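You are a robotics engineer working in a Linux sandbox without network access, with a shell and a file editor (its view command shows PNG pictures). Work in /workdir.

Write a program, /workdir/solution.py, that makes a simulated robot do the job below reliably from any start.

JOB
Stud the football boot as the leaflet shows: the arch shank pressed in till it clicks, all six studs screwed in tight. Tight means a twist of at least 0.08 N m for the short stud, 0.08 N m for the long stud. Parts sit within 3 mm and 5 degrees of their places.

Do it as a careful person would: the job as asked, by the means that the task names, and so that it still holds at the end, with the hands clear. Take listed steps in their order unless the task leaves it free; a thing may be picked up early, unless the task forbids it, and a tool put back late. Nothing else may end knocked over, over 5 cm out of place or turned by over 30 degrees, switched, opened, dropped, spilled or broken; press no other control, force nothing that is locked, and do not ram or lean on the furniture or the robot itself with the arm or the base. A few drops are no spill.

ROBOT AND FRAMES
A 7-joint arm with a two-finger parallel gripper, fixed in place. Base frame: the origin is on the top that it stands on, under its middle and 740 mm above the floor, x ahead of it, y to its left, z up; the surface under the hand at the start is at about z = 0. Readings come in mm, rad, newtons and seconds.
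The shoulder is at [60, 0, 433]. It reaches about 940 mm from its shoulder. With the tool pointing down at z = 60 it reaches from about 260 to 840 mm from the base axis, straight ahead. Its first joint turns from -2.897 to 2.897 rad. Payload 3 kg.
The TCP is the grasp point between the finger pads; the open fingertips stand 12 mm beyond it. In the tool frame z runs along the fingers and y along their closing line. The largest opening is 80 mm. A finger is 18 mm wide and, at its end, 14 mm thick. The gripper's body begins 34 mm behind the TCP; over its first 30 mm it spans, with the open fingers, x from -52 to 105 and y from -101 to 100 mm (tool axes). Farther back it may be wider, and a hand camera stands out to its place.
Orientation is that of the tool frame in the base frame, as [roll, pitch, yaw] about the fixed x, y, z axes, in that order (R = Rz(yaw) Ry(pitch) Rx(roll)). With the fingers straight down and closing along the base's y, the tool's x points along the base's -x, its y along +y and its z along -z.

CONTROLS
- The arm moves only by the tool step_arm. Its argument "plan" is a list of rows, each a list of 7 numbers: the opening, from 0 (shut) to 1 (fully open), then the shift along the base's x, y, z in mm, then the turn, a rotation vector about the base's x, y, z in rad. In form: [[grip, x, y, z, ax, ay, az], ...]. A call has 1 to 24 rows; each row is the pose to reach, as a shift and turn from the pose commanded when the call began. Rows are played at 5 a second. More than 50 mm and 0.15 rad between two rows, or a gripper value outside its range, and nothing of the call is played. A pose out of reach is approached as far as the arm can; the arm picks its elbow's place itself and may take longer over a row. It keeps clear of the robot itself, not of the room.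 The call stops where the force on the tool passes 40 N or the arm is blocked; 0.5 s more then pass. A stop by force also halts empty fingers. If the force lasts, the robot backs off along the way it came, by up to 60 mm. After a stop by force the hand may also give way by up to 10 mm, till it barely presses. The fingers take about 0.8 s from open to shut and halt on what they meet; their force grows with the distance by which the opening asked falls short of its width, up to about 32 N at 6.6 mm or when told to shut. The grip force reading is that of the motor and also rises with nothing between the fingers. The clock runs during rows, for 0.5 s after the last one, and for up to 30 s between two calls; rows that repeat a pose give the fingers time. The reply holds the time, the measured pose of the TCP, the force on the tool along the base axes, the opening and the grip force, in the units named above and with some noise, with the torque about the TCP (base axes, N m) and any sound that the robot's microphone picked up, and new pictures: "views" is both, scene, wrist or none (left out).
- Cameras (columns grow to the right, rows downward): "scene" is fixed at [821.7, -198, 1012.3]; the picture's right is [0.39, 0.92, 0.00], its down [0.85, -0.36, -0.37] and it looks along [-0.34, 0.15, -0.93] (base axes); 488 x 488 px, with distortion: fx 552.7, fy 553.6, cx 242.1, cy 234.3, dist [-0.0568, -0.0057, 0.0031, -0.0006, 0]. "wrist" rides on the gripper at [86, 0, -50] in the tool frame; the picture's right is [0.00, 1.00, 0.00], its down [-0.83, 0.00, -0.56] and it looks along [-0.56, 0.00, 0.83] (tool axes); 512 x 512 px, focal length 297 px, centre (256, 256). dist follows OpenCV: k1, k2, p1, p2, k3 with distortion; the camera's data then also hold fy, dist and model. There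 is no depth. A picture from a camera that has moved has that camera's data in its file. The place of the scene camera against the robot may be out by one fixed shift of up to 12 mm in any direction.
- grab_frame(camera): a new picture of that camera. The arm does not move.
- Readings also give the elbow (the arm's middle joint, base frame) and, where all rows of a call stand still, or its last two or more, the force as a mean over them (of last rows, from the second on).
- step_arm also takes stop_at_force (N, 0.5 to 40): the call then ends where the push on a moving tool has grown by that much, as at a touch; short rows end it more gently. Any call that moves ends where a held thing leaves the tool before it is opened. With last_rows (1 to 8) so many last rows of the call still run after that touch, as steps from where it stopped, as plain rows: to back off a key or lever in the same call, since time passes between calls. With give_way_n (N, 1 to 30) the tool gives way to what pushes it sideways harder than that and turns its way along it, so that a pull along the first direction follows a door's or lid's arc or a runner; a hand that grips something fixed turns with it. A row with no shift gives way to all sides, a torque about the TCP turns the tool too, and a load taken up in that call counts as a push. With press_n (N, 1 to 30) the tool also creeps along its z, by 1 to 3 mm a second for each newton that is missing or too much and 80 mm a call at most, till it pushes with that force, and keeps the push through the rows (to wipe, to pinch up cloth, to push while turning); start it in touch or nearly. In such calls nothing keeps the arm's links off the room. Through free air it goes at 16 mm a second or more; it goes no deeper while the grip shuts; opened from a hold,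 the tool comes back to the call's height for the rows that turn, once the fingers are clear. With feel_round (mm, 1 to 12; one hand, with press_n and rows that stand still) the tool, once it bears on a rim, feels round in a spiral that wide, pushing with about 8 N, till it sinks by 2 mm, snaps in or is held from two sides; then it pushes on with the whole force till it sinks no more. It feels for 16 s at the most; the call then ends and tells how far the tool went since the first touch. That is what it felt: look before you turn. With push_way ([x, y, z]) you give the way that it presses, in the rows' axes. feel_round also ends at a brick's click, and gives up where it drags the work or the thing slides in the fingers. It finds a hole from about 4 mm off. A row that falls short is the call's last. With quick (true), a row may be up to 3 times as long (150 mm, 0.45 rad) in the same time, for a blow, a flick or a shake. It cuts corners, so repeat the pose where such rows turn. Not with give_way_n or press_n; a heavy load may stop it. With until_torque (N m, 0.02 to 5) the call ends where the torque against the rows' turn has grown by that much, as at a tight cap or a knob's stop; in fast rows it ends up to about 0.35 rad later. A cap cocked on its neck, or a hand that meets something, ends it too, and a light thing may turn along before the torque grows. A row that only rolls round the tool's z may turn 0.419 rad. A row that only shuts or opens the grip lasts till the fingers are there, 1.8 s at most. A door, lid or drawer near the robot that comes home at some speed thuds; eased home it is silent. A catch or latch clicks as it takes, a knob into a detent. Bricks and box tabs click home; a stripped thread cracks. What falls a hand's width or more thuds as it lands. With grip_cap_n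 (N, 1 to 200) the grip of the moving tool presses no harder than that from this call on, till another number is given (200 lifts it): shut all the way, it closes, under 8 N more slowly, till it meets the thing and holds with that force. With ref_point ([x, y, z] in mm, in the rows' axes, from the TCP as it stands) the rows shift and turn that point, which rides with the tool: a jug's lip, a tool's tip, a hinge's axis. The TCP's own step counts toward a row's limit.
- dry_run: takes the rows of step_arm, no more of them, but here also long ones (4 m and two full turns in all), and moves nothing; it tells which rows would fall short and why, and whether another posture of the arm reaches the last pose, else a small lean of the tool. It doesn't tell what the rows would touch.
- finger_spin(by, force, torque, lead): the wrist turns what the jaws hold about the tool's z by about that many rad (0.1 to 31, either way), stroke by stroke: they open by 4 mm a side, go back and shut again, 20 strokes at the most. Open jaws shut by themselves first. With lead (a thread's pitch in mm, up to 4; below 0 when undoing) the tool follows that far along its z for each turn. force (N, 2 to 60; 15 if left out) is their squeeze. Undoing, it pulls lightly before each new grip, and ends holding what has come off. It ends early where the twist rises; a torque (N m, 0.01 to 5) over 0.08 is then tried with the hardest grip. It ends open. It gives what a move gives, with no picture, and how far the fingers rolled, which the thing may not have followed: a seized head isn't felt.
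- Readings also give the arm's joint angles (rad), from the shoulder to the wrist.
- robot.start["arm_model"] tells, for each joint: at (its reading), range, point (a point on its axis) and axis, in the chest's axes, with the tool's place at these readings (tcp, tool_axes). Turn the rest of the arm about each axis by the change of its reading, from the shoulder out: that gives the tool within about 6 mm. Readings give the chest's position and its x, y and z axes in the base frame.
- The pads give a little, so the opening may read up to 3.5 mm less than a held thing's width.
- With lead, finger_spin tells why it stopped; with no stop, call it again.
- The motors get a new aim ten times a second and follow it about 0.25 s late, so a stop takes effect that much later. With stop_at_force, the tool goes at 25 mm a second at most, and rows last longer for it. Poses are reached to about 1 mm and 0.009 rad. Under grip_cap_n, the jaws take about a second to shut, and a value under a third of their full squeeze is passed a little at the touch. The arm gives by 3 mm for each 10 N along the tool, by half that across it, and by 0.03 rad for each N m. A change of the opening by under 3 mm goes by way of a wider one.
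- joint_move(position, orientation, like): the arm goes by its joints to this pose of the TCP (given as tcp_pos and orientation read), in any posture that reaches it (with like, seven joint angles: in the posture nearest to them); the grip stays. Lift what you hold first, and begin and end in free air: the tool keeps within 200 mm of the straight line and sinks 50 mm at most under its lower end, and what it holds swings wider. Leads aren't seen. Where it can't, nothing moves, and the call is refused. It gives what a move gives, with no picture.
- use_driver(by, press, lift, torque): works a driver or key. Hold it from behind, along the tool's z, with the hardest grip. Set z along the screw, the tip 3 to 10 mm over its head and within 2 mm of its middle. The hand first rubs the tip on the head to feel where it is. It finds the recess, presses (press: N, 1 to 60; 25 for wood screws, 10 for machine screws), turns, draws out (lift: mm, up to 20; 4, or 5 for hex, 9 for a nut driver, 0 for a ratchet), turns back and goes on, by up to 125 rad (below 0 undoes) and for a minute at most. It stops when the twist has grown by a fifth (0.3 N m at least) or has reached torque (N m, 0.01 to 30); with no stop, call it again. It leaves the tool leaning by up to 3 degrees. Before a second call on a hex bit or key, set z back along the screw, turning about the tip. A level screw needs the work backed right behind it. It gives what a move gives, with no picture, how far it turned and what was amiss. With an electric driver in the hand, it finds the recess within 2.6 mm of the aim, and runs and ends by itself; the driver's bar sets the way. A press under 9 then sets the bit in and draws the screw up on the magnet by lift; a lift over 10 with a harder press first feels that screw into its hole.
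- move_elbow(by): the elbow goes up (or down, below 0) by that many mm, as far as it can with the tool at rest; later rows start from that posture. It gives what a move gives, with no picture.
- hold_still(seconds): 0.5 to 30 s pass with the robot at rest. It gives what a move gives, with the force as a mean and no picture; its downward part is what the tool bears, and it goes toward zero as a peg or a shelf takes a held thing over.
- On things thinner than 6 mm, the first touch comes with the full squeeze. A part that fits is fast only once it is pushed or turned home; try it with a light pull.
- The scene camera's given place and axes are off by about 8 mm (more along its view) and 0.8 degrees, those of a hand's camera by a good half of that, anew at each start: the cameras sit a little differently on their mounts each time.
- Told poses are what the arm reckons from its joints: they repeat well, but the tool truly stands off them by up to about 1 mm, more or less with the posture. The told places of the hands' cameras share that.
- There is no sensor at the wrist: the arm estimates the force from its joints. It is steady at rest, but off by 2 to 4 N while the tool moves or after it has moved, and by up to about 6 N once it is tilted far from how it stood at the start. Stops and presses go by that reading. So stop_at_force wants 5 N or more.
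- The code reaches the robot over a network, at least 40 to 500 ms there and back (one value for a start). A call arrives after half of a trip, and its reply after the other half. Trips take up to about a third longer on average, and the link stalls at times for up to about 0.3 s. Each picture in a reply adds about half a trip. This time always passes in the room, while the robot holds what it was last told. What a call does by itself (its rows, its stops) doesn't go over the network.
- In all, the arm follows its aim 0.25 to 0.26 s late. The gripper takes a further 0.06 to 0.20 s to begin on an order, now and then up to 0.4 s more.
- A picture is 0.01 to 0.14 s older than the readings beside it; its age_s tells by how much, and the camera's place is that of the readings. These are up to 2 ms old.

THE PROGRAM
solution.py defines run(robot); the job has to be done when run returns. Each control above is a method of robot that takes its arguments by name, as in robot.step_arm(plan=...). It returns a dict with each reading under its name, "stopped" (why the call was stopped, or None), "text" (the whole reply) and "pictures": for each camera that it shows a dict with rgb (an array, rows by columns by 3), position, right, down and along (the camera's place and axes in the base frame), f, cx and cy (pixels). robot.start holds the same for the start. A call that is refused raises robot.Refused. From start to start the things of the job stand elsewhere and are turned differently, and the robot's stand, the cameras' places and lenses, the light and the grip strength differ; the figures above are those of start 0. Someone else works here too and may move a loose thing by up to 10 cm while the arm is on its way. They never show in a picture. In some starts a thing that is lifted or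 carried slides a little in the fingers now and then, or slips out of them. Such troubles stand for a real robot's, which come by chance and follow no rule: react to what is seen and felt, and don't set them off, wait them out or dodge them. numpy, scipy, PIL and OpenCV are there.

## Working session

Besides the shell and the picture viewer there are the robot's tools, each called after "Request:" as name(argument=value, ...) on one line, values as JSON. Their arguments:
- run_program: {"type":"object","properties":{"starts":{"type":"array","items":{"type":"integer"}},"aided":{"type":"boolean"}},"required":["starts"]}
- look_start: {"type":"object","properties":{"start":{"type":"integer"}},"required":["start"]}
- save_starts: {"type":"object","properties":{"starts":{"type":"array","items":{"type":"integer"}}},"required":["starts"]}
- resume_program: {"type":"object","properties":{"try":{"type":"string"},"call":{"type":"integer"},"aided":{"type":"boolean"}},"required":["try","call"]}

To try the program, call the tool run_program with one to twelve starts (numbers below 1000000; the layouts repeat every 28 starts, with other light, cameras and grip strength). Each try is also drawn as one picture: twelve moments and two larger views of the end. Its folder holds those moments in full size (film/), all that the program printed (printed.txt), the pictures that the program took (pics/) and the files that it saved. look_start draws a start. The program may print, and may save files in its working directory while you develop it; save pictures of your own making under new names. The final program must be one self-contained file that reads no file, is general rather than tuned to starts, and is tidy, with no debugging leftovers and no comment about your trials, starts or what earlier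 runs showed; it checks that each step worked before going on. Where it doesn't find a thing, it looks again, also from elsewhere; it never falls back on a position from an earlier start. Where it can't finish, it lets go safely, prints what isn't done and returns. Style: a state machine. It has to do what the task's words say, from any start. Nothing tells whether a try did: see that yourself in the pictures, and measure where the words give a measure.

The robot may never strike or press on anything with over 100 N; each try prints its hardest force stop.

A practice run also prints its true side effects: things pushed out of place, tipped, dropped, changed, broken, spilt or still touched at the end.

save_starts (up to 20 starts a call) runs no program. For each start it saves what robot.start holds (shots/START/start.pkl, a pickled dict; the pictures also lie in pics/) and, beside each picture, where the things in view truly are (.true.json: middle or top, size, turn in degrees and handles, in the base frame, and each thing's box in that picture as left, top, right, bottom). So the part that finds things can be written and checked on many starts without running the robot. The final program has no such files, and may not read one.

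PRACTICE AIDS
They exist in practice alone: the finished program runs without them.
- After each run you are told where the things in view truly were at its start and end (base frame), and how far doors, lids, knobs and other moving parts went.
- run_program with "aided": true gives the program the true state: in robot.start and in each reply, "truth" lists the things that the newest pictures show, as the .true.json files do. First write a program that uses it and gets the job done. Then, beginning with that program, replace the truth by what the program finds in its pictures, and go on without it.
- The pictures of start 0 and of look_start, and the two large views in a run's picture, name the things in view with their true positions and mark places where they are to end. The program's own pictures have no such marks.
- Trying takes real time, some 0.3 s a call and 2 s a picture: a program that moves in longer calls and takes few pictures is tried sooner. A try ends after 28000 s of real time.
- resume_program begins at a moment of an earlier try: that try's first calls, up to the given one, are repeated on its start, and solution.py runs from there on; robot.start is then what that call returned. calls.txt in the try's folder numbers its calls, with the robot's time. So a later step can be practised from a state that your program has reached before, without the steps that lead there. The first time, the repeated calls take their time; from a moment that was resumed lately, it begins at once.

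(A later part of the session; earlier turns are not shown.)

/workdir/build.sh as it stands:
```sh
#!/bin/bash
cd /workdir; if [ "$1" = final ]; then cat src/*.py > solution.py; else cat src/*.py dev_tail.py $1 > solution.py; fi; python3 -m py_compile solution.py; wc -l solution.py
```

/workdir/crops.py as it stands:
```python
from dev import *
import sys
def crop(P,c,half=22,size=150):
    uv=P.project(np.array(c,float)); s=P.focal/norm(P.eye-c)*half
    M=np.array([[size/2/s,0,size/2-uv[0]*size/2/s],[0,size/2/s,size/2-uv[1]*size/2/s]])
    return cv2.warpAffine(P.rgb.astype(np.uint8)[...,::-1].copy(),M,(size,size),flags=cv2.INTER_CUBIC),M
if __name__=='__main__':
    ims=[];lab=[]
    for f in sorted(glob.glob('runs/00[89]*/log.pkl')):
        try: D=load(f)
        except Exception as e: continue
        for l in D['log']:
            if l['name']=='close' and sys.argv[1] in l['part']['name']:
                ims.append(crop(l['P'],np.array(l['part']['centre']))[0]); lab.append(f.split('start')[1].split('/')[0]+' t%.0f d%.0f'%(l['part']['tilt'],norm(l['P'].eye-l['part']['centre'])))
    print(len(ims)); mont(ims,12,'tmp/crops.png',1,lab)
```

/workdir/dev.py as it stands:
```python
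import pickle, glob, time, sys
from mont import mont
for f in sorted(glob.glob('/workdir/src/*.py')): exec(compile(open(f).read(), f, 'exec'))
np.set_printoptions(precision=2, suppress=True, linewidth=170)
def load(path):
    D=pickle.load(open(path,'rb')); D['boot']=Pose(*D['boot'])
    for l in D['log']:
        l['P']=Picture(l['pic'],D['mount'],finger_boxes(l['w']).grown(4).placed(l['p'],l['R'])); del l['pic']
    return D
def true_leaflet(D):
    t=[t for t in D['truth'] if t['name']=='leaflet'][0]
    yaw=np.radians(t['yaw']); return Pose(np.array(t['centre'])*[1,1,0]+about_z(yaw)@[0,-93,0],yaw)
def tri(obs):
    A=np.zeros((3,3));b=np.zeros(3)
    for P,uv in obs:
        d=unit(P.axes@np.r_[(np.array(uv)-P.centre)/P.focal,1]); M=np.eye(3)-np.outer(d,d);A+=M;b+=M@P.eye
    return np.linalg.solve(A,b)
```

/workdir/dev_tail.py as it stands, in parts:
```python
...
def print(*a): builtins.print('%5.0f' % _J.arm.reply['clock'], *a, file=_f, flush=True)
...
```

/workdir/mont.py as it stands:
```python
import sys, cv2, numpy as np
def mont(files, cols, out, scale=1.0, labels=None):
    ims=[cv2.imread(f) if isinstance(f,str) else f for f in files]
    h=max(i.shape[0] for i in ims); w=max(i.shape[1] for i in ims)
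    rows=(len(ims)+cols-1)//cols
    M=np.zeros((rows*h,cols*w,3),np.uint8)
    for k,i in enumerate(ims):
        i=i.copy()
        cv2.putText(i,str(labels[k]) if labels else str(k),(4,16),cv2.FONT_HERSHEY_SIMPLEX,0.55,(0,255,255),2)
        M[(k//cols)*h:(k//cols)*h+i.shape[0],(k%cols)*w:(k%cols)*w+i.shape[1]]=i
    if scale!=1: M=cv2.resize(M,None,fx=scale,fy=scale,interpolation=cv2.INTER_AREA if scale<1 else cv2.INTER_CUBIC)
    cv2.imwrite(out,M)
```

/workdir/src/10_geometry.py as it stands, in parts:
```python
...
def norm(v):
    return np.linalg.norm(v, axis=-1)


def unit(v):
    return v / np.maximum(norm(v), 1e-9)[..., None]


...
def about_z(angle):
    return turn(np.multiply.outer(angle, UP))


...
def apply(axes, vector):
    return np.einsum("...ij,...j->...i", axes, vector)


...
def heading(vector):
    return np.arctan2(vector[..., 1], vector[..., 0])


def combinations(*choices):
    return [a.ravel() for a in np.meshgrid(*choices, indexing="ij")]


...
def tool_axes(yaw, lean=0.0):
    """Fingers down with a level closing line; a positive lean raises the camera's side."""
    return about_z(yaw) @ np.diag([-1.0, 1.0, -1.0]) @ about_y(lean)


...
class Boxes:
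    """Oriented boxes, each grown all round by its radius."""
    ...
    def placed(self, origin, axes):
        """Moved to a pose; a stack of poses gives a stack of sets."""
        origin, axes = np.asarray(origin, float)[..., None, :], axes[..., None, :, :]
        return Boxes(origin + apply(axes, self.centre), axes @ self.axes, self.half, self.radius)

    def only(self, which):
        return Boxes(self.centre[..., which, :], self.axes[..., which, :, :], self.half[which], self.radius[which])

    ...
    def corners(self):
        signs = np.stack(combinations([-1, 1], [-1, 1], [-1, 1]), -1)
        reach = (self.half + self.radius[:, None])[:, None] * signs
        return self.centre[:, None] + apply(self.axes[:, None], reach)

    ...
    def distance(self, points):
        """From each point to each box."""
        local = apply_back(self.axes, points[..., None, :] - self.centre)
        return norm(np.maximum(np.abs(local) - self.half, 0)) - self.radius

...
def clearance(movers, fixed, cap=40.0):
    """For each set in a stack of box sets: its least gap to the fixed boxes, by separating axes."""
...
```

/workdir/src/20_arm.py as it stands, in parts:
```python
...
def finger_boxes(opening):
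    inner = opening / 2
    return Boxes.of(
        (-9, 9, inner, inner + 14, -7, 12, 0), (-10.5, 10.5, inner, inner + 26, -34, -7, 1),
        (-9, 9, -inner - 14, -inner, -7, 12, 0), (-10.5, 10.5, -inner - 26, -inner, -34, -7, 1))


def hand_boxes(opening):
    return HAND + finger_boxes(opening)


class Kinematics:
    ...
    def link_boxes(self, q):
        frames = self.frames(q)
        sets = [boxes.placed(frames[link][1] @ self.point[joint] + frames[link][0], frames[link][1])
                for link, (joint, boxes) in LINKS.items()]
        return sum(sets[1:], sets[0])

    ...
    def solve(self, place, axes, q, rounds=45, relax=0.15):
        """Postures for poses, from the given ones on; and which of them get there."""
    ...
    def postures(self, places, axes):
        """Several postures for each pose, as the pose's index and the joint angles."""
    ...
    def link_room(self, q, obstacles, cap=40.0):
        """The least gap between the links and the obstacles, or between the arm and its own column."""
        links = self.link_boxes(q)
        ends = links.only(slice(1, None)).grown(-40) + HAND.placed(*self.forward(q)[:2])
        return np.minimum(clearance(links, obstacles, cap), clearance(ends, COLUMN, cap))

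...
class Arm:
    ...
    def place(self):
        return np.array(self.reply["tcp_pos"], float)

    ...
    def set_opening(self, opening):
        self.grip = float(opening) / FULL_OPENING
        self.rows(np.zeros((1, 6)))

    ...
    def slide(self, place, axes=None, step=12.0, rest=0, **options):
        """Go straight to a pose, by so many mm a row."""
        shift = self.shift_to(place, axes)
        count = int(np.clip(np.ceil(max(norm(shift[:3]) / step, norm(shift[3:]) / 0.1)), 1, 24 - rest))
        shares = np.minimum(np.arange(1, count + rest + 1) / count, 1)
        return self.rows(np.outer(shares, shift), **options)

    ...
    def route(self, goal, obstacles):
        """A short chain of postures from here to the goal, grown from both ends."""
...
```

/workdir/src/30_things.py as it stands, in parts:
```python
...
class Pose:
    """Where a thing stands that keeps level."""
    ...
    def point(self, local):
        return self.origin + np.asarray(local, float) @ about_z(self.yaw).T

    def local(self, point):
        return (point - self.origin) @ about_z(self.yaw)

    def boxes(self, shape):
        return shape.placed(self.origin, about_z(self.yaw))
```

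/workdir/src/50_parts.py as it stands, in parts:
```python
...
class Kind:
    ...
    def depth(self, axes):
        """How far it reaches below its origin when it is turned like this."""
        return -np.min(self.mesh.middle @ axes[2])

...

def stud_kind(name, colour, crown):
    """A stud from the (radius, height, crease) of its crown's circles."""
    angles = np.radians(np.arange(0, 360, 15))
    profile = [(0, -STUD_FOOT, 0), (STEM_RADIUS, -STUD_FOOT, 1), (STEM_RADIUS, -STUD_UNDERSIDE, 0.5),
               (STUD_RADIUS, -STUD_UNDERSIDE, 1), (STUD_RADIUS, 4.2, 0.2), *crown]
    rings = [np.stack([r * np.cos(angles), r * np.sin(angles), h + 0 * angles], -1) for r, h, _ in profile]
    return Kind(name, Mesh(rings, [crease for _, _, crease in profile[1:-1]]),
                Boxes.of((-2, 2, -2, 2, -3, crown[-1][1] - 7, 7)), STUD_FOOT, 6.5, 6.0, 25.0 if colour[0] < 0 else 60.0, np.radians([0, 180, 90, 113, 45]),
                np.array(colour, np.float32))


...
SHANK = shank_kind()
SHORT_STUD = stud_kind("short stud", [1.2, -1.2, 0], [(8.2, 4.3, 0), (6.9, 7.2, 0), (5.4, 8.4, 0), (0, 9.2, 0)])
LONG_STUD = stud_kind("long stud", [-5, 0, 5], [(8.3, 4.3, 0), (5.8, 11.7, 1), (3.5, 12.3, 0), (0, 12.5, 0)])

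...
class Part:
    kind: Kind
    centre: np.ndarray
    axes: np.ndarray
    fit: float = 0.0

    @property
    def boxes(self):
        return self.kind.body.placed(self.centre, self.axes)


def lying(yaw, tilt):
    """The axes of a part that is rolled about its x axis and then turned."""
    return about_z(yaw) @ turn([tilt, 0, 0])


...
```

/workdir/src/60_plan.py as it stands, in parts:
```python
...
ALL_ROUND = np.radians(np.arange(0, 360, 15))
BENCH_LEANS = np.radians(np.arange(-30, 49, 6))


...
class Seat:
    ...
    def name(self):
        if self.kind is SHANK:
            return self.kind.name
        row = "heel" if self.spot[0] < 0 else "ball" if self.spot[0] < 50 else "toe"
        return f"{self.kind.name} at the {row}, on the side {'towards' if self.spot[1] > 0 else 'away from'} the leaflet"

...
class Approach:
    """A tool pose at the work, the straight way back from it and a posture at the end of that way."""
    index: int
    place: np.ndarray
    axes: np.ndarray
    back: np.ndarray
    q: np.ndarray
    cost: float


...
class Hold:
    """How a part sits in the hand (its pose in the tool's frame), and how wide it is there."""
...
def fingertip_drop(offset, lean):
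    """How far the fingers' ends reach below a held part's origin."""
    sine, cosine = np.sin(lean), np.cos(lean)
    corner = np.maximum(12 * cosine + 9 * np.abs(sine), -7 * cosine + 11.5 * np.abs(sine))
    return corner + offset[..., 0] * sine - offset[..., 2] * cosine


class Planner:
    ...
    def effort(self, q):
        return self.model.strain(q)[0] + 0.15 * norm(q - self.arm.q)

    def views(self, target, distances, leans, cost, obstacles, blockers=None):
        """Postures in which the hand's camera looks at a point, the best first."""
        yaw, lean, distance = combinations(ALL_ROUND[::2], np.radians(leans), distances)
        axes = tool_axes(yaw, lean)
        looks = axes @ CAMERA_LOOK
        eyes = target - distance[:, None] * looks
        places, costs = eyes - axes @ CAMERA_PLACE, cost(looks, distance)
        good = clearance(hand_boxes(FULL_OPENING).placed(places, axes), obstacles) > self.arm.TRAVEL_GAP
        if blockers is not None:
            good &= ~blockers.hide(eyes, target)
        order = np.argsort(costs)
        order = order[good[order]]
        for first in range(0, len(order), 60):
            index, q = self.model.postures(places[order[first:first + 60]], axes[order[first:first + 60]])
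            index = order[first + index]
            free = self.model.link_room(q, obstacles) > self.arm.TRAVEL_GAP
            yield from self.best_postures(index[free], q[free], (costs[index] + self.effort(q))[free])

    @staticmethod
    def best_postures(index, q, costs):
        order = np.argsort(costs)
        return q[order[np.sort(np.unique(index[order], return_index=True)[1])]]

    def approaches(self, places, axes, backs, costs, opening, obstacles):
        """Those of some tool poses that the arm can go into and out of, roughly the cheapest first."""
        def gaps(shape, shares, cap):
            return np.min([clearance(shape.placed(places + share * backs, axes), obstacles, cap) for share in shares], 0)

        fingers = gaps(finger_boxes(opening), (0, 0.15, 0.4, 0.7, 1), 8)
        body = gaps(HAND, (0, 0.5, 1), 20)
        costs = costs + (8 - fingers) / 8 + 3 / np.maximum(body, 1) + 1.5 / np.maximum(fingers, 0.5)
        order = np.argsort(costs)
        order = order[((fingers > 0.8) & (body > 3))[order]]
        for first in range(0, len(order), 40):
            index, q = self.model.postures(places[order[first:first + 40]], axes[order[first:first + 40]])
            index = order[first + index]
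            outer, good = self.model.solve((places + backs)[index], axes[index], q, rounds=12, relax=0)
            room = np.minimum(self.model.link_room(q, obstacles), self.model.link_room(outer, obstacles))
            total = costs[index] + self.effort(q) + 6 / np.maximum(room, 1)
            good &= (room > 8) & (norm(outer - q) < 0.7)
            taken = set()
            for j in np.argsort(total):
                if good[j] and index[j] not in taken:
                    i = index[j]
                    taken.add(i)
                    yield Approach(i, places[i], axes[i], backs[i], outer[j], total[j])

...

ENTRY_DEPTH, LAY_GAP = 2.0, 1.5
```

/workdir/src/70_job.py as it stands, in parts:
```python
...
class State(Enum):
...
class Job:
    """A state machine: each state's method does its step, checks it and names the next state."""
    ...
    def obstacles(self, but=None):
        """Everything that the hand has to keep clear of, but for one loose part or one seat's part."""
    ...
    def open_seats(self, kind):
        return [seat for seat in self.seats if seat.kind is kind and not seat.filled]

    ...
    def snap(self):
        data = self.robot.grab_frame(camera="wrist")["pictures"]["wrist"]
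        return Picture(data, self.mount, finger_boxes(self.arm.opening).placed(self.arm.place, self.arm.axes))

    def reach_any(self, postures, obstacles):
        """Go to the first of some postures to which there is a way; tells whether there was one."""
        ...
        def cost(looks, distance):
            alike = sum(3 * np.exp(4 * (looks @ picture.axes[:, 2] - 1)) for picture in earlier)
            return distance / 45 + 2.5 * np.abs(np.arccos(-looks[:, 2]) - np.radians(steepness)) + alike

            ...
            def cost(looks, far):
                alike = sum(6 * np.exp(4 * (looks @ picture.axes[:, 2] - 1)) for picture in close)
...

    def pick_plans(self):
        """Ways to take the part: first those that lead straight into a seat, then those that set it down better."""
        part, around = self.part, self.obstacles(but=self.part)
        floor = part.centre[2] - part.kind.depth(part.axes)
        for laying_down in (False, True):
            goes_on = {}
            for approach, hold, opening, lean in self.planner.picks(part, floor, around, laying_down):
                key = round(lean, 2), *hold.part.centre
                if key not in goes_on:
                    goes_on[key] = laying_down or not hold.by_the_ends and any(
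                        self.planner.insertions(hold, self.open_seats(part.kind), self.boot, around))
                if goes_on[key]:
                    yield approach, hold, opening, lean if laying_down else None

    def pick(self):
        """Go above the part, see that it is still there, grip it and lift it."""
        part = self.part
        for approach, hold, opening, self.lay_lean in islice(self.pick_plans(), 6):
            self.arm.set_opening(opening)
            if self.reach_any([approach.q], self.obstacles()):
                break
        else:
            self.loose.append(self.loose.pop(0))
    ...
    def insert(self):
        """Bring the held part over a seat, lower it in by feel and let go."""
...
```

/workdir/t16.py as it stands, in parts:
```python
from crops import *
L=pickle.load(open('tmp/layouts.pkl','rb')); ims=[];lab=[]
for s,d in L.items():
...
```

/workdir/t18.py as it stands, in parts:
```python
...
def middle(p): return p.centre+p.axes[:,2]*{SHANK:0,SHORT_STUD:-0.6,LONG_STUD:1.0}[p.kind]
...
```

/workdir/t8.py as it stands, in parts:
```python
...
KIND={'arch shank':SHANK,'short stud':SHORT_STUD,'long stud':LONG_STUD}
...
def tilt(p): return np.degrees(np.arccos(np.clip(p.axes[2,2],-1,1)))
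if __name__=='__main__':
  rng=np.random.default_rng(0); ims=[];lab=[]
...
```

```bash
cd /workdir && python3 - <<'E'
def sub(path,a,b,cnt=1):
    s=open(path).read(); assert a in s,(path,a[:50]); open(path,'w').write(s.replace(a,b,cnt))
s=open('src/60_plan.py').read()
s=s.replace('''BENCH_LEANS = np.radians(np.arange(-30, 49, 6))
''','''PICK_LEANS = np.radians(np.arange(-36, 53, 4))
LAY_LEANS = np.radians([-32, 48])
STEEPEST_INSERTION = np.radians(66)
ENTRY_DEPTH, LAY_GAP = 1.5, 1.5
''')
s=s.replace('''

ENTRY_DEPTH, LAY_GAP = 2.0, 1.5
''','\n')
s=s.replace('''    @property
    def by_the_ends(self):
        return self.width > 30
''','')
i=s.index('    def approaches('); 
s=s[:i]+'''    def approaches(self, places, axes, backs, costs, opening, obstacles, variants=1):
        """Those of some tool poses that the arm can go into and out of, roughly the cheapest first.

        Where the poses come in runs of variants, only the best of each run is offered.
        """
        near = obstacles.only(obstacles.distance(places[::variants]).min(0) < 260)
        costs, opening = costs.astype(float), np.broadcast_to(opening, len(costs))
        for width in np.unique(opening[np.isfinite(costs)]):
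            for shape, shares, least, ample in ((HAND, (0, 0.4, 1), 2.0, 16), (finger_boxes(width), (0, 0.12, 0.4), 0.6, 6)):
                for share in shares:
                    left = np.isfinite(costs) & (opening == width)
                    gaps = clearance(shape.placed((places + share * backs)[left], axes[left]), near, ample)
                    costs[left] += np.where(gaps > least, least / np.maximum(gaps, least) - least / ample, np.inf)
        order = costs.reshape(-1, variants).argmin(1) + np.arange(0, len(costs), variants)
        order = sorted(order[np.isfinite(costs[order])], key=costs.__getitem__)
        for first in range(0, len(order), 40):
            batch = np.array(order[first:first + 40])
            index, q = self.model.postures(places[batch], axes[batch])
            index = batch[index]
            outer, good = self.model.solve((places + backs)[index], axes[index], q, rounds=12, relax=0)
            room = np.minimum(self.model.link_room(q, obstacles), self.model.link_room(outer, obstacles))
            total = costs[index] + self.effort(q) + 6 / np.maximum(room, 1)
            good &= (room > 6) & (norm(outer - q) < 0.7)
            for j in self.best_of_each(index, total, good):
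                yield Approach(index[j], places[index[j]], axes[index[j]], backs[index[j]], outer[j])

    def settings(self, hold, centres, lean, yaws, obstacles):
        """Approaches from above that bring a held part's origin to one of some points."""
        which, yaw = combinations(np.arange(len(centres)), yaws)
        axes = tool_axes(yaw, lean + 0 * yaw)
        for approach in self.approaches(centres[which] - axes @ hold.part.centre, axes, np.tile(35 * UP, (len(yaw), 1)),
                                        0.4 * which, hold.width + 8, obstacles):
            approach.index = which[approach.index]
            yield approach

    def insertions(self, hold, seats, boot, obstacles):
        """Approaches that enter a held part in one of some seats."""
        kind = hold.part.kind
        centres = np.array([seat.part(boot, ENTRY_DEPTH).centre for seat in seats])
        yaws = boot.yaw + (np.array([0, np.pi]) if kind is SHANK else ALL_ROUND)
        return self.settings(hold, centres, hold.upright_lean, yaws, obstacles)

    def picks(self, part, square, obstacles, laying_down):
        """Approaches to a part, each with its hold, the opening to come with and the lean to let go at."""
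        kind = part.kind
        on_end = kind is not SHANK and abs(part.axes[2, 2]) > 0.95
        yaw, lean = combinations((square if on_end else heading(part.axes[:, 0])) + ALL_ROUND, PICK_LEANS)
        axes = tool_axes(yaw, lean)
        held = np.swapaxes(axes, 1, 2) @ part.axes
        extent = held[:, 1] @ kind.mesh.middle.T
        width, aside = np.ptp(extent, axis=1).round(), (extent.max(1) + extent.min(1)) / 2
        end_lean, end_height, costs = self.release(kind, held, lean, laying_down)

        x, z = np.array([0, -2, 2, -4, 4.0]), kind.deepest_grip + np.arange(0, 4.6, 0.5)
        offsets = np.stack(np.broadcast_arrays(x[:, None], -aside[:, None, None], z), -1)
        clear = (fingertip_drop(offsets, lean[:, None, None]) < kind.depth(part.axes) - 1.3) \\
            & (fingertip_drop(offsets, end_lean[:, None, None]) < end_height[:, None, None] - 1.0)
        offsets = np.take_along_axis(offsets, clear.argmax(2)[..., None, None], 2)[:, :, 0]
        slack = np.where(clear.any(2), 0.1 * np.abs(x) + 0.04 * (offsets[..., 2] - z[0] + 2) ** 2, np.inf)

        pose, shift, along_fingers = combinations(np.arange(len(yaw)), np.arange(len(x)), [0, 1])
        places = part.centre - apply(axes[pose], offsets[pose, shift])
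        backs = 45 * np.where(along_fingers[:, None], -axes[pose, :, 2], UP)
        costs = costs[pose] + slack[pose, shift] + 0.1 * along_fingers
        for spare in (16, 8):
            for approach in self.approaches(places, axes[pose], backs, costs, width[pose] + spare, obstacles, 2 * len(x)):
                i = pose[approach.index]
                hold = Hold(Part(kind, offsets[i, shift[approach.index]], held[i]), width[i])
                yield approach, hold, width[i] + spare, end_lean[i]

    @staticmethod
    def release(kind, held, lean, laying_down):
        """For some grips: the lean to let go at, the part's height over the ground then, and a cost."""
        upright_lean = np.arctan2(held[:, 0, 2], -held[:, 2, 2])
        skew = np.arccos(np.minimum(np.abs(held[:, 1]).max(1) if kind is SHANK else
                                    np.maximum(np.abs(held[:, 1, 2]), norm(held[:, 1, :2])), 1))
        turnable = (np.abs(held[:, 1, 2]) < 0.05) & (skew < 0.05)
        if not laying_down:
            fits = turnable & (np.abs(upright_lean) < STEEPEST_INSERTION) & ((kind is not SHANK) | (np.abs(held[:, 1, 1]) > 0.9))
            costs = 1.2 * np.abs(lean) + 0.8 * np.abs(upright_lean) + 0.5 * upright_lean ** 2
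            return upright_lean, 0 * lean + kind.foot - ENTRY_DEPTH, np.where(fits, costs, np.inf)
        needed = upright_lean - np.clip(upright_lean, *LAY_LEANS)
        rests = np.sort(np.append(kind.rests[kind.rests < 1.6], np.radians([100, 110, 120, 180])))
        tilt = np.sign(needed) * rests[np.searchsorted(rests, np.abs(needed) - 1e-3)]
        end_lean = np.where(turnable, np.clip(upright_lean - tilt, *LAY_LEANS), lean)
        after = tool_axes(0 * lean, end_lean) @ held
        costs = 0.6 * np.abs(lean) + 0.4 * np.abs(end_lean) + 5 * np.arccos(np.clip(after[:, 2, 2], -1, 1)) + 3 * skew
        return end_lean, np.array([kind.depth(a) for a in after]) + LAY_GAP, np.where((kind is SHANK) & (skew > 0.3), np.inf, costs)


'''
s=s.replace('''            free = self.model.link_room(q, obstacles) > self.arm.TRAVEL_GAP
            yield from self.best_postures(index[free], q[free], (costs[index] + self.effort(q))[free])

    @staticmethod
    def best_postures(index, q, costs):
        order = np.argsort(costs)
        return q[order[np.sort(np.unique(index[order], return_index=True)[1])]]
''','''            free = self.model.link_room(q, obstacles) > self.arm.TRAVEL_GAP
            yield from q[self.best_of_each(index, costs[index] + self.effort(q), free)]

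    @staticmethod
    def best_of_each(index, costs, good):
        """Which of the good postures is the cheapest for each pose, the cheapest of them first."""
        order = np.argsort(costs)
        order = order[good[order]]
        return order[np.sort(np.unique(index[order], return_index=True)[1])]
''')
s=s.replace("    q: np.ndarray\n    cost: float\n","    q: np.ndarray\n")
open('src/60_plan.py','w').write(s)
sub('src/50_parts.py','def stud_kind(name, colour, crown):','def stud_kind(name, colour, crown_rest, crown):')
sub('src/50_parts.py','np.radians([0, 180, 90, 113, 45])','np.radians([0, 180, 90, crown_rest, 42])')
sub('src/50_parts.py','[1.2, -1.2, 0], [','[1.2, -1.2, 0], 107, [')
sub('src/50_parts.py','[-5, 0, 5], [','[-5, 0, 5], 113, [')
E
cat > t19.py <<'E'
# offline pick planning on all layouts
from dev import *
from t8 import KIND
L=pickle.load(open('tmp/layouts.pkl','rb'))
class R: Refused=Exception
def job_for(s):
    d=L[s]; r=R(); r.start=d['start']; J=Job(r); J.boot=Pose(*d['boot']); J.leaflet=Pose(*d['leaflet']); J.holders=Boxes(*d['holders']); return J
def part_of(t,yaw=None):
    k=KIND[t['name']]; a=lying(np.radians(t['yaw']) if yaw is None else yaw,np.radians(t['tilt'] if t['tilt']>8 else 0))
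    c=np.array(t['centre'],float); c[2]=k.depth(a)+(7 if c[2]>15 else 0); return Part(k,c,a)
def plan(J,part):
    J.part=part; t0=time.time()
    for n,(ap,hold,op,lay) in enumerate(J.pick_plans()):
        J.arm.reply=dict(J.arm.reply,gripper_width=op)
        try: r=J.arm.route(ap.q,J.obstacles())
        except NoWay:
            if n>4: return 'NOWAY'
            continue
        g=clearance(HAND.placed(ap.place[None],ap.axes[None]),J.obstacles(but=part))[0]
        lean=np.degrees(np.arcsin(ap.axes[2,0]))
        if lay is None and abs(lean)<20 and g>8 and not n and abs(hold.upright_lean)<0.4: return None
        return 'lean %.0f %s off %s w%d op%d gap %.0f try%d legs%d %.0fs'%(lean,'ins %.0f'%np.degrees(hold.upright_lean) if lay is None else 'LAY %.0f'%np.degrees(lay),hold.part.centre.round(1),hold.width,op,g,n,len(r),time.time()-t0)
    return 'NONE %.0fs'%(time.time()-t0)
if __name__=='__main__':
  for s in list(L)[int(sys.argv[1])::2]:
    J=job_for(s); parts=[part_of(t) for t in L[s]['parts'][:7]]
    for p in sorted(parts,key=lambda p:list(KIND.values()).index(p.kind)):
        J.loose=parts; r=plan(J,p)
        if r: print(s%28,p.kind.name[:2],'t%.0f'%np.degrees(np.arccos(p.axes[2,2])),J.boot.local(p.centre)[:2].round(),'r%.0f'%norm(p.centre),r,flush=True)
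        parts=[o for o in parts if o is not p]; seat=J.open_seats(p.kind)[0]; seat.filled=seat.done=True
E
python3 - <<'E'
s=open('/workdir/src/70_job.py').read()
i=s.index('    def pick_plans'); j=s.index('    def pick(self)')
s=s[:i]+'''    def pick_plans(self):
        """Ways to take the part: first those that lead straight into a seat, then those that set it down better."""
        part, around, seats = self.part, self.obstacles(but=self.part), self.open_seats(self.part.kind)
        leads_on = {}
        for approach, hold, opening, lean in self.planner.picks(part, self.boot.yaw, around, laying_down=False):
            key = round(lean, 2), *hold.part.centre
            if key not in leads_on:
                leads_on[key] = any(self.planner.insertions(hold, seats, self.boot, around))
            if leads_on[key]:
                yield approach, hold, opening, None
        yield from self.planner.picks(part, self.boot.yaw, around, laying_down=True)

'''+s[j:]
open('/workdir/src/70_job.py','w').write(s)
E
export OMP_NUM_THREADS=1 OPENBLAS_NUM_THREADS=1; time (python3 t19.py 0 > tmp/o1.txt 2>&1 & python3 t19.py 1 > tmp/o2.txt 2>&1; wait); sort -n tmp/o1.txt tmp/o2.txt
```

```text
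  if r: print(s%28,p.kind.name[:2],'t%.0f'%np.degrees(np.arccos(p.axes[2,2])),J.boot.local(p.centre)[:2].round(),'r%.0f'%norm(p.centre),r,flush=True)
  if r: print(s%28,p.kind.name[:2],'t%.0f'%np.degrees(np.arccos(p.axes[2,2])),J.boot.local(p.centre)[:2].round(),'r%.0f'%norm(p.centre),r,flush=True)
/workdir/t19.py:29: RuntimeWarning: invalid value encountered in arccos
/workdir/t19.py:29: RuntimeWarning: invalid value encountered in arccos
1 ar t0 [-163.   10.] r405 lean -4 LAY -4 off [ 0. -0. 11.] w52 op68 gap 14 try0 legs2 1s
1 sh t180 [252. 165.] r826 lean -32 LAY 48 off [ 0.  -0.   8.5] w17 op33 gap 6 try0 legs1 0s
2 sh t0 [122.  43.] r567 lean -24 ins -24 off [ 0.  -0.   7.5] w18 op34 gap 13 try0 legs2 1s
2 sh t90 [10. 91.] r451 lean -4 LAY -4 off [-2.   0.2  6. ] w20 op36 gap 5 try0 legs2 1s
3 lo t0 [ 34. 124.] r469 lean 12 ins 12 off [ 0. -0.  6.] w18 op34 gap 5 try0 legs1 1s
3 sh t0 [ 167. -142.] r172 NONE 1s
4 lo t0 [ 91. 113.] r636 lean 8 ins 8 off [0. 0. 6.] w18 op34 gap 7 try0 legs2 1s
6 lo t0 [-71. 101.] r537 lean 0 ins 0 off [ 0. -0.  6.] w18 op34 gap 7 try0 legs1 1s
6 sh t0 [-20.  90.] r571 lean -8 ins -8 off [ 2. -0.  6.] w18 op34 gap 7 try0 legs2 1s
6 sh tnan [ 60. -62.] r576 lean -28 ins -28 off [ 0. -0.  8.] w18 op34 gap 9 try0 legs2 1s
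7 lo tnan [48. 69.] r576 NONE 3s
8 sh tnan [445.  32.] r889 lean 24 ins 24 off [-2.  -0.   6.5] w17 op33 gap 25 try0 legs1 1s
11 sh t0 [114.   1.] r624 lean -28 ins -28 off [-4. -0. 10.] w18 op34 gap 4 try0 legs1 1s
11 sh t0 [40. 90.] r609 NONE 2s
13 lo t90 [-94. -97.] r357 lean 24 ins -66 off [ 2. -0.  9.] w18 op34 gap 14 try0 legs1 0s
13 sh t0 [-17. -59.] r442 lean -28 ins -28 off [ 0. -0.  8.] w17 op33 gap 6 try0 legs1 1s
14 lo t113 [-45. -96.] r372 lean 52 LAY -19 off [-4. -0.  6.] w18 op34 gap 3 try0 legs2 1s
14 sh t0 [406. 143.] r881 lean 44 ins 44 off [-4.  0.  6.] w18 op34 gap 14 try0 legs1 1s
14 sh t180 [370. -58.] r779 lean -32 LAY 48 off [ 0.  -0.   8.5] w18 op34 gap 6 try0 legs1 0s
15 lo t0 [ 16. 117.] r459 lean 4 ins 4 off [0. 0. 6.] w18 op34 gap 5 try0 legs2 1s
15 sh t0 [187. -87.] r193 NONE 1s
16 sh t0 [87. 79.] r589 NONE 2s
16 sh t90 [189.  84.] r683 lean 0 LAY 0 off [ 0.  -0.7  6. ] w19 op35 gap 8 try0 legs1 0s
18 lo t0 [-92.  56.] r523 NONE 2s
18 sh tnan [63. 78.] r660 lean -32 LAY 48 off [ 0.  -0.   8.5] w17 op33 gap 6 try0 legs1 1s
19 ar tnan [  63. -132.] r562 lean -28 ins -28 off [ 0. -0. 13.] w17 op33 gap 5 try0 legs2 1s
20 ar t0 [-14. 122.] r491 lean 8 ins 8 off [ 0. -0. 11.] w17 op33 gap 6 try0 legs1 0s
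20 lo t0 [-154.   66.] r543 lean 0 ins 0 off [ 0. -0.  6.] w17 op33 gap 8 try0 legs1 1s
21 sh t0 [425. -43.] r899 lean -32 ins -32 off [4. 0. 6.] w18 op34 gap 8 try0 legs1 1s
22 ar t0 [-87.  72.] r502 lean -16 ins -16 off [-4.  -0.  12.5] w17 op33 gap 4 try0 legs1 0s
22 sh t0 [-62. 136.] r566 lean 8 ins 8 off [ 0. -0.  6.] w18 op34 gap 4 try0 legs1 1s
23 lo t180 [-121.   44.] r379 lean -32 LAY 48 off [0.  0.  7.5] w18 op34 gap 9 try0 legs2 1s
23 sh t0 [65. 94.] r571 lean -4 ins -4 off [-4. -0.  6.] w18 op34 gap 4 try0 legs2 1s
24 ar t0 [-117.  125.] r378 lean 0 LAY 0 off [ 0. -0. 11.] w52 op68 gap 13 try0 legs1 0s
24 lo t90 [-131.  -45.] r376 lean -24 ins 66 off [-2. -0.  9.] w18 op34 gap 7 try0 legs2 1s
24 sh t0 [282. 219.] r787 lean 32 ins 32 off [0.  0.  8.5] w18 op34 gap 7 try0 legs2 1s
25 lo t0 [-115.  -28.] r342 NONE 2s
25 sh t0 [ 20. -60.] r466 lean -28 ins -28 off [ 0. -0.  8.] w17 op33 gap 7 try0 legs1 1s
27 ar t0 [  35. -110.] r540 lean -24 ins -24 off [ 0.  -0.  12.5] w17 op33 gap 8 try0 legs2 0s
27 sh t0 [-79.  57.] r505 NONE 2s
27 sh t0 [47. 96.] r632 lean -4 ins -4 off [-2. -0.  6.] w18 op34 gap 3 try0 legs2 1s
real	1m25.252s
user	2m21.789s
sys	0m14.187s
```

```bash
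cd /workdir && cat > t20.py <<'E'
from t19 import *
cases=[(3,167,-142),(15,187,-87),(7,48,69),(11,40,90),(16,87,79),(18,-92,56),(25,-115,-28),(27,-79,57)]
for s,x,y in cases:
    J=job_for(112+s); parts=[part_of(t) for t in L[112+s]['parts'][:7]]; p=min(parts,key=lambda p:norm(J.boot.local(p.centre)[:2]-[x,y]))
    b=J.boot; M=J.arm.model
    yaw,lean,ox=combinations(b.yaw+np.radians(np.arange(0,360,5)),np.radians(np.arange(-40,57,2)),[-4,0,4])
    axes=tool_axes(yaw,lean); best=None
    oz=np.full(len(yaw),np.nan)
    for z in np.arange(11,5.9,-0.5):
        off=np.c_[ox,0*ox,0*ox+z]; oz=np.where(fingertip_drop(off,lean)<9.1,z,oz)
    k=np.isfinite(oz); yaw,lean,ox,oz,axes=yaw[k],lean[k],ox[k],oz[k],axes[k]
    places=p.centre-apply(axes,np.c_[ox,0*ox,oz])
    sets=dict(table=TABLE,boot=b.boxes(BOOT+BOOT_PLATE),leaf=J.leaflet.boxes(LEAFLET),stand=STAND,hold=J.holders)
    G={n:clearance(HAND.placed(places,axes),o,20) for n,o in sets.items()}; G['fing']=clearance(finger_boxes(26).placed(places,axes),sets['boot']+J.holders,20)+1.5
    g=np.min(list(G.values()),0); o=np.argsort(-g)[:150]; o=o[g[o]>min(0,g.max()-3)]
    print(s,p.centre,'leaflet',b.local(J.leaflet.origin)[:2].round(),np.degrees(J.leaflet.yaw-b.yaw).round(),'base',b.local(np.zeros(3))[:2].round(),'n',len(o))
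    i,q=M.postures(places[o],axes[o]); i=o[i]
    def show(tag,j,extra=''): print('   ',tag,'yaw %.0f lean %.0f'%(np.degrees(yaw[j]-b.yaw),np.degrees(lean[j])),ox[j],oz[j],{n:round(float(v[j]),1) for n,v in G.items() if v[j]<12},extra)
    show('hand',o[0])
    if len(q):
        lk=M.link_boxes(q); R_={n:clearance(lk,ob) for n,ob in sets.items()}; R_['col']=M.link_room(q,Boxes.of()); r=np.min(list(R_.values()),0)
        j=np.argmax(np.minimum(r,g[i])); per=[round(float(clearance(lk.only([m]),sum(sets.values(),Boxes.of()))[j])) for m in range(4)]
        show('arm ',i[j],str({n:round(float(v[j])) for n,v in R_.items() if v[j]<30})+str(per)+str(q[j]))
E
python3 t20.py
```

```text
3 [168.  -36.   10.4] leaflet [-62. 174.] -2.0 base [ 260. -286.] n 51
    hand yaw 315 lean -28 -4 9.0 {'boot': 5.0, 'stand': 5.0} 
    arm  yaw 305 lean -28 -4 9.0 {'boot': 4.0, 'stand': 2.0} {'boot': 0, 'col': 1}[40, 0, 40, 6][ 0.47  0.8  -0.21  2.79  1.53  0.36  1.99]
15 [192.  -18.   10.4] leaflet [ 34. 178.] 4.0 base [ 310. -236.] n 150
    hand yaw 310 lean -16 -4 6.5 {} 
    arm  yaw 310 lean -18 -4 7.0 {'boot': 8.0} {'boot': 24, 'col': 6}[40, 40, 40, 24][-0.4   0.79 -0.07  2.69 -2.09  0.07 -1.41]
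7 [539.  203.   10.4] leaflet [-90. 118.] -2.0 base [-490. -136.] n 29
    hand yaw 270 lean -2 -4 6.0 {'boot': -10.0, 'leaf': -8.0} 
    arm  yaw 270 lean -2 -4 6.0 {'boot': -10.0, 'leaf': -8.0} {'leaf': 3}[40, 3, 40, 33][ 0.67  0.84 -0.18  2.12  0.47  0.23  1.66]
11 [480.  375.   10.4] leaflet [ 65. 148.] -3.0 base [-440. -285.] n 17
    hand yaw 270 lean 2 0 6.0 {'boot': -3.0, 'leaf': -2.0} 
    arm  yaw 270 lean 2 0 6.0 {'boot': -3.0, 'leaf': -2.0} {}[40, 39, 40, 32][ 1.13  0.93 -0.32  1.96  0.85  0.37  1.69]
16 [187.  558.   10.4] leaflet [ 32. 131.] 0.0 base [-439. -184.] n 13
    hand yaw 100 lean 8 0 6.0 {'boot': -2.0} 
    arm  yaw 100 lean 8 0 6.0 {'boot': -2.0} {}[40, 40, 40, 36][ 1.47  0.9  -0.1   1.93 -0.12  0.38 -1.01]
18 [397.  340.   10.4] leaflet [-31. 173.] 8.0 base [-490. -284.] n 99
    hand yaw 315 lean -26 -4 8.5 {'boot': 0.0, 'leaf': 2.0, 'fing': -1.5} 
    arm  yaw 315 lean -26 -4 8.5 {'boot': 0.0, 'leaf': 2.0, 'fing': -1.5} {}[40, 40, 40, 40][ 1.67  1.01 -0.59  2.23  0.4   0.24  1.66]
25 [154.  305.   10.4] leaflet [-111.   98.] 2.0 base [-439. -136.] n 62
    hand yaw 25 lean -22 -4 7.5 {'boot': -5.0, 'stand': -4.0, 'fing': -1.5} 
    arm  yaw 25 lean -22 -4 7.5 {'boot': -5.0, 'stand': -4.0, 'fing': -1.5} {'stand': 22, 'col': 21}[40, 22, 40, 40][-0.19  1.18  0.74  2.65 -2.68  0.82  1.65]
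27 [412.  292.   10.4] leaflet [-131.  172.] -2.0 base [-490. -235.] n 92
    hand yaw 295 lean -24 -4 8.0 {'boot': -1.0, 'leaf': 0.0, 'fing': -1.5} 
    arm  yaw 295 lean -24 -4 8.0 {'boot': -1.0, 'leaf': 0.0, 'fing': -1.5} {'leaf': 26}[40, 26, 40, 40][ 1.64  1.03 -0.64  2.22  0.65  0.39  1.68]
```

```bash
cd /workdir && cat > tmp/v3.py <<'E'
import sys; sys.path.insert(0,'/workdir')
from dev import *
ims=[];lab=[]
for s,c in ((119,(539,203)),(137,(154,305)),(115,(168,-36))):
    G=pickle.load(open(glob.glob('tmp/groups/*_start%d.pkl'%s)[0],'rb'))
    g=min(G,key=lambda g:norm(g['guess'][:2]-c))
    for p,w,o,R in g['pics'][:3]: ims.append(p['rgb'][...,::-1].copy()); lab.append(s)
mont(ims,3,'tmp/a.png',0.8,lab)
E
python3 tmp/v3.py
```

```text
(no output)
```

View /workdir/tmp/a.png

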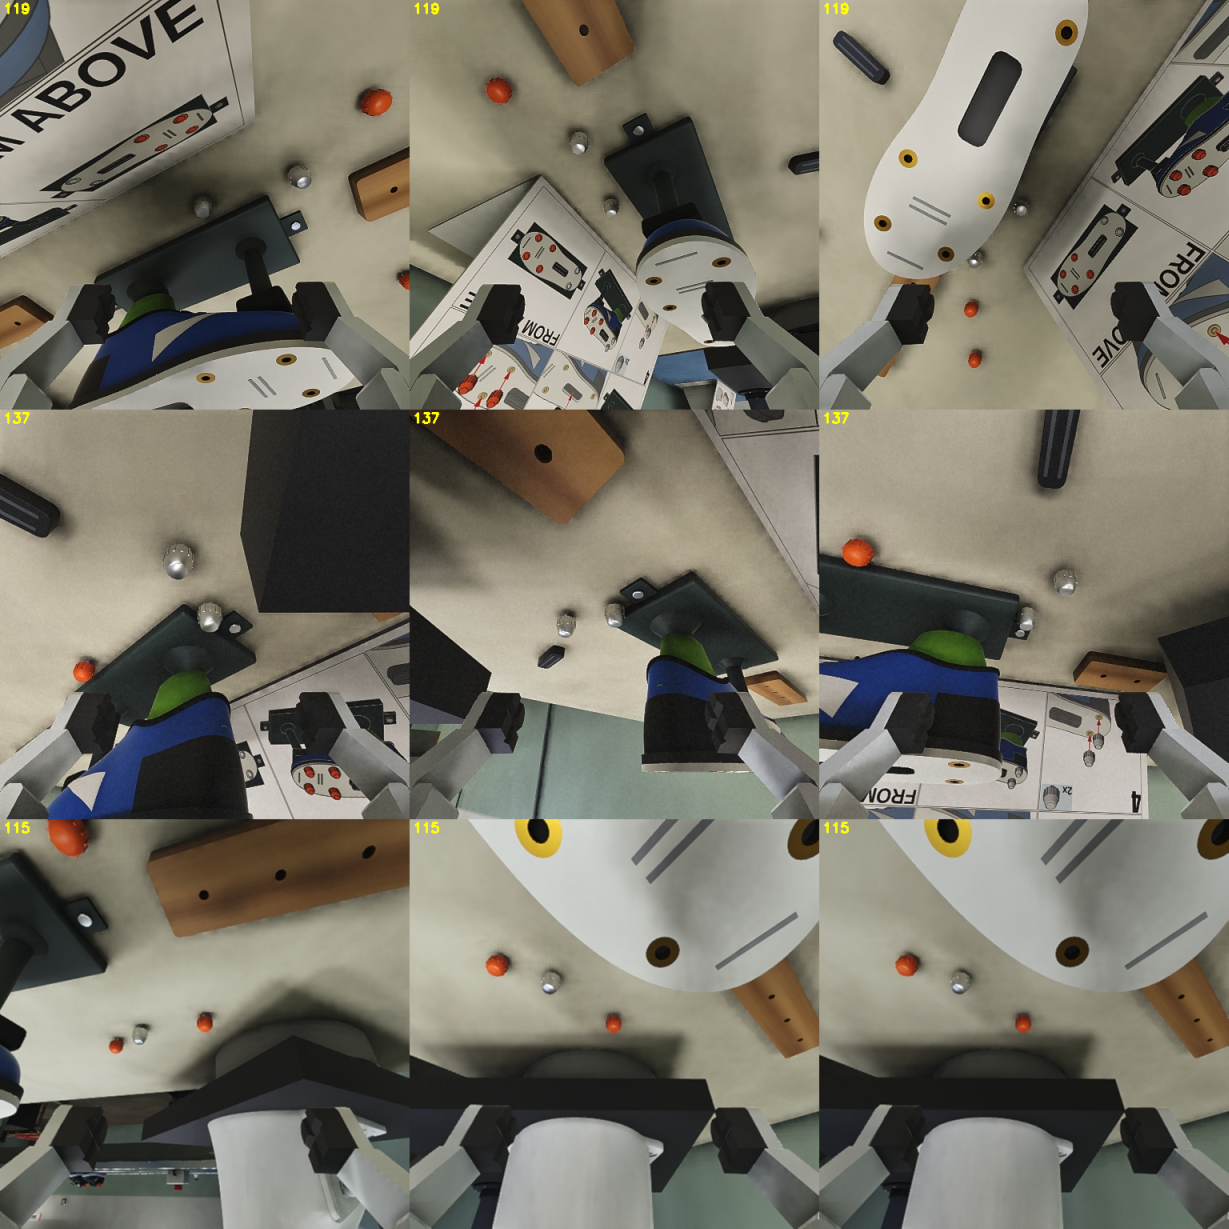

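```bash
cd /workdir && sed -i 's/finger_boxes(self.arm.opening).placed(self.arm.place/finger_boxes(self.arm.opening).grown(4).placed(self.arm.place/' src/70_job.py && cat > tmp/probe2.py <<'E'

def _probe(self):
    arm=self.arm; b=self.boot; L=self.leaflet; arm.set_opening(0)
    def go(place,axes):
        i,q=arm.model.postures(place[None],axes[None])
        if not len(q): print('noik'); return False
        obs=self.obstacles(); room=arm.model.link_room(q,obs); q=q[room>10]
        if not len(q): print('noroom'); return False
        return self.reach_any(q[np.argsort(self.planner.effort(q))],obs)
    def leaf(): return [(t['centre'],t['yaw'],t['tilt']) for t in self.robot.grab_frame(camera='scene')['truth']+self.robot.grab_frame(camera='wrist')['truth'] if t['name']=='leaflet'][:1]
    n=about_z(L.yaw)@LEAFLET_TILT[:,2]; print('leaflet',L,leaf())
    for x,s,force in ((0,200,5),(-150,200,5),(150,200,5),(0,260,5),(0,200,12),(0,200,20)):
        c=L.point(LEAFLET_TILT@[x,s,0]); axes=tool_axes(L.yaw-np.pi/2,np.radians(50))
        if axes[:,2]@n>0: axes=tool_axes(L.yaw+np.pi/2,np.radians(50))
        p=c+n*35
        if not go(p,axes): continue
        arm.slide(c+n*22,axes,rest=2); arm.slide(c-n*(2 if force==5 else 8),axes,step=1,stop_at_force=force)
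        r=self.robot.hold_still(seconds=0.5); tips=finger_boxes(0).placed(np.array(r['tcp_pos']),arm.axes).corners().reshape(-1,3)
        print('leaflet',x,s,force,'tip over face %.1f'%((tips-c)@n).min(),r['contact_force'],bool(arm.reply['stopped']),leaf())
        arm.slide(p,axes,rest=1)
    for c,way in (([145,150,85],[-1,0,0]),([145,-100,85],[-1,0,0]),([120,218,85],[0,-1,0]),([120,-131,85],[0,1,0]),([130,200,100],[0,0,-1]),([130,-115,100],[0,0,-1])):
        c=np.array(c,float); way=np.array(way,float); done=False
        for lean in (-30,-20,30):
            h=way if way[2]==0 else -unit(c*[1,1,0])
            for yaw in heading(h)+np.array([0,np.pi,0.6,-0.6,np.pi+.6,np.pi-.6]):
                axes=tool_axes(yaw,np.radians(lean))
                if axes[:,2]@h<0.1: continue
                tips=finger_boxes(0).placed(np.zeros(3),axes).corners().reshape(-1,3); tip=tips[np.argmax(tips@(way+0.3*axes[:,2]))]
                p=c-tip-way*25
                if clearance(hand_boxes(0).placed(p[None],axes[None]),self.obstacles())[0]<12 or not go(p,axes): continue
                arm.slide(p+way*14,axes,rest=2); arm.slide(p+way*37,axes,step=1,stop_at_force=5)
                print('slab',c,way,'tip at',arm.place+tip,'model gap %.1f'%(clearance(hand_boxes(0).placed(arm.place[None],arm.axes[None]),STAND)[0]),bool(arm.reply['stopped']),arm.reply['stopped'] and arm.reply['stopped'][:60]); arm.slide(p,axes,rest=1); done=True; break
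            if done: break
    self.seats=[]
    return State.FINISH
Job.choose=_probe
E
./build.sh tmp/probe2.py
```

```text
1520 solution.py
```

Request:
run_program(starts=[133], aided=true)

```text
start 133: the program ran to its end; ended at 165 s after 106 calls; force stops 0; side effects: none; picture: runs/018_start133/film.png
truly, at the start (base frame, mm): arch shank middle [367.0, 134.0, 6.0], turned 121.0 degrees; short stud middle [551.0, 128.0, 10.0], turned 96.0 degrees; short stud middle [665.0, 117.0, 10.0], turned -153.0 degrees; short stud middle [866.0, 242.0, 10.0], turned -171.0 degrees; short stud middle [656.0, 202.0, 10.0], turned -122.0 degrees; long stud middle [267.0, 381.0, 11.0], turned 170.0 degrees; long stud middle [290.0, 315.0, 11.0], turned -30.0 degrees
truly, at the end (base frame, mm): arch shank middle [367.0, 134.0, 6.0], turned 121.0 degrees; short stud middle [551.0, 128.0, 10.0], turned 96.0 degrees; short stud middle [665.0, 117.0, 10.0], turned -153.0 degrees; short stud middle [866.0, 242.0, 10.0], turned -171.0 degrees; short stud middle [656.0, 202.0, 10.0], turned -122.0 degrees; long stud middle [290.0, 315.0, 11.0], turned -30.0 degrees; short oak holder middle [190.0, 325.0, 7.0], turned 0.0 degrees
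```

```bash
cd /workdir && grep -v -E "noik|noroom" runs/018_start133/notes.txt | cut -c1-220
```

```text
   45 leaflet Pose(origin=array([511.27, 455.97,   0.  ]), yaw=np.float64(0.062247759036453035)) [([505.0, 549.0, 133.0], 3.0, 0)]
   53 leaflet 0 200 5 tip over face -0.4 [3.4, 1.2, 0.4] True [([505.0, 550.0, 133.0], 3.0, 0)]
   64 leaflet -150 200 5 tip over face -2.0 [1.7, 0.8, -1.0] True [([505.0, 551.0, 133.0], 3.0, 0)]
   76 leaflet 150 200 5 tip over face -4.5 [2.7, 0.4, -0.1] True [([505.0, 554.0, 133.0], 4.0, 0)]
   88 leaflet 0 260 5 tip over face -7.1 [2.9, 0.6, 0.3] True [([505.0, 556.0, 133.0], 4.0, 0)]
   99 leaflet 0 200 12 tip over face -16.7 [3.3, 0.6, 0.0] True [([505.0, 570.0, 133.0], 4.0, 0)]
  109 leaflet 0 200 20 tip over face -20.8 [1.9, -0.5, 1.2] False [([505.0, 573.0, 133.0], 4.0, 0)]
  125 slab [145. 150.  85.] [-1.  0.  0.] tip at [147.61 150.67  84.71] model gap 2.2 False None
  135 slab [120. 218.  85.] [ 0. -1.  0.] tip at [120.   217.31  85.01] model gap -0.7 False None
  149 slab [ 120. -131.   85.] [0. 1. 0.] tip at [ 120.7  -131.31   85.41] model gap 0.3 False None
  161 slab [130. 200. 100.] [ 0.  0. -1.] tip at [130.38 199.8  104.41] model gap 4.4 False None
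  165 END done 0 troubles 0 surveys 1 real 122 cpu 15
```

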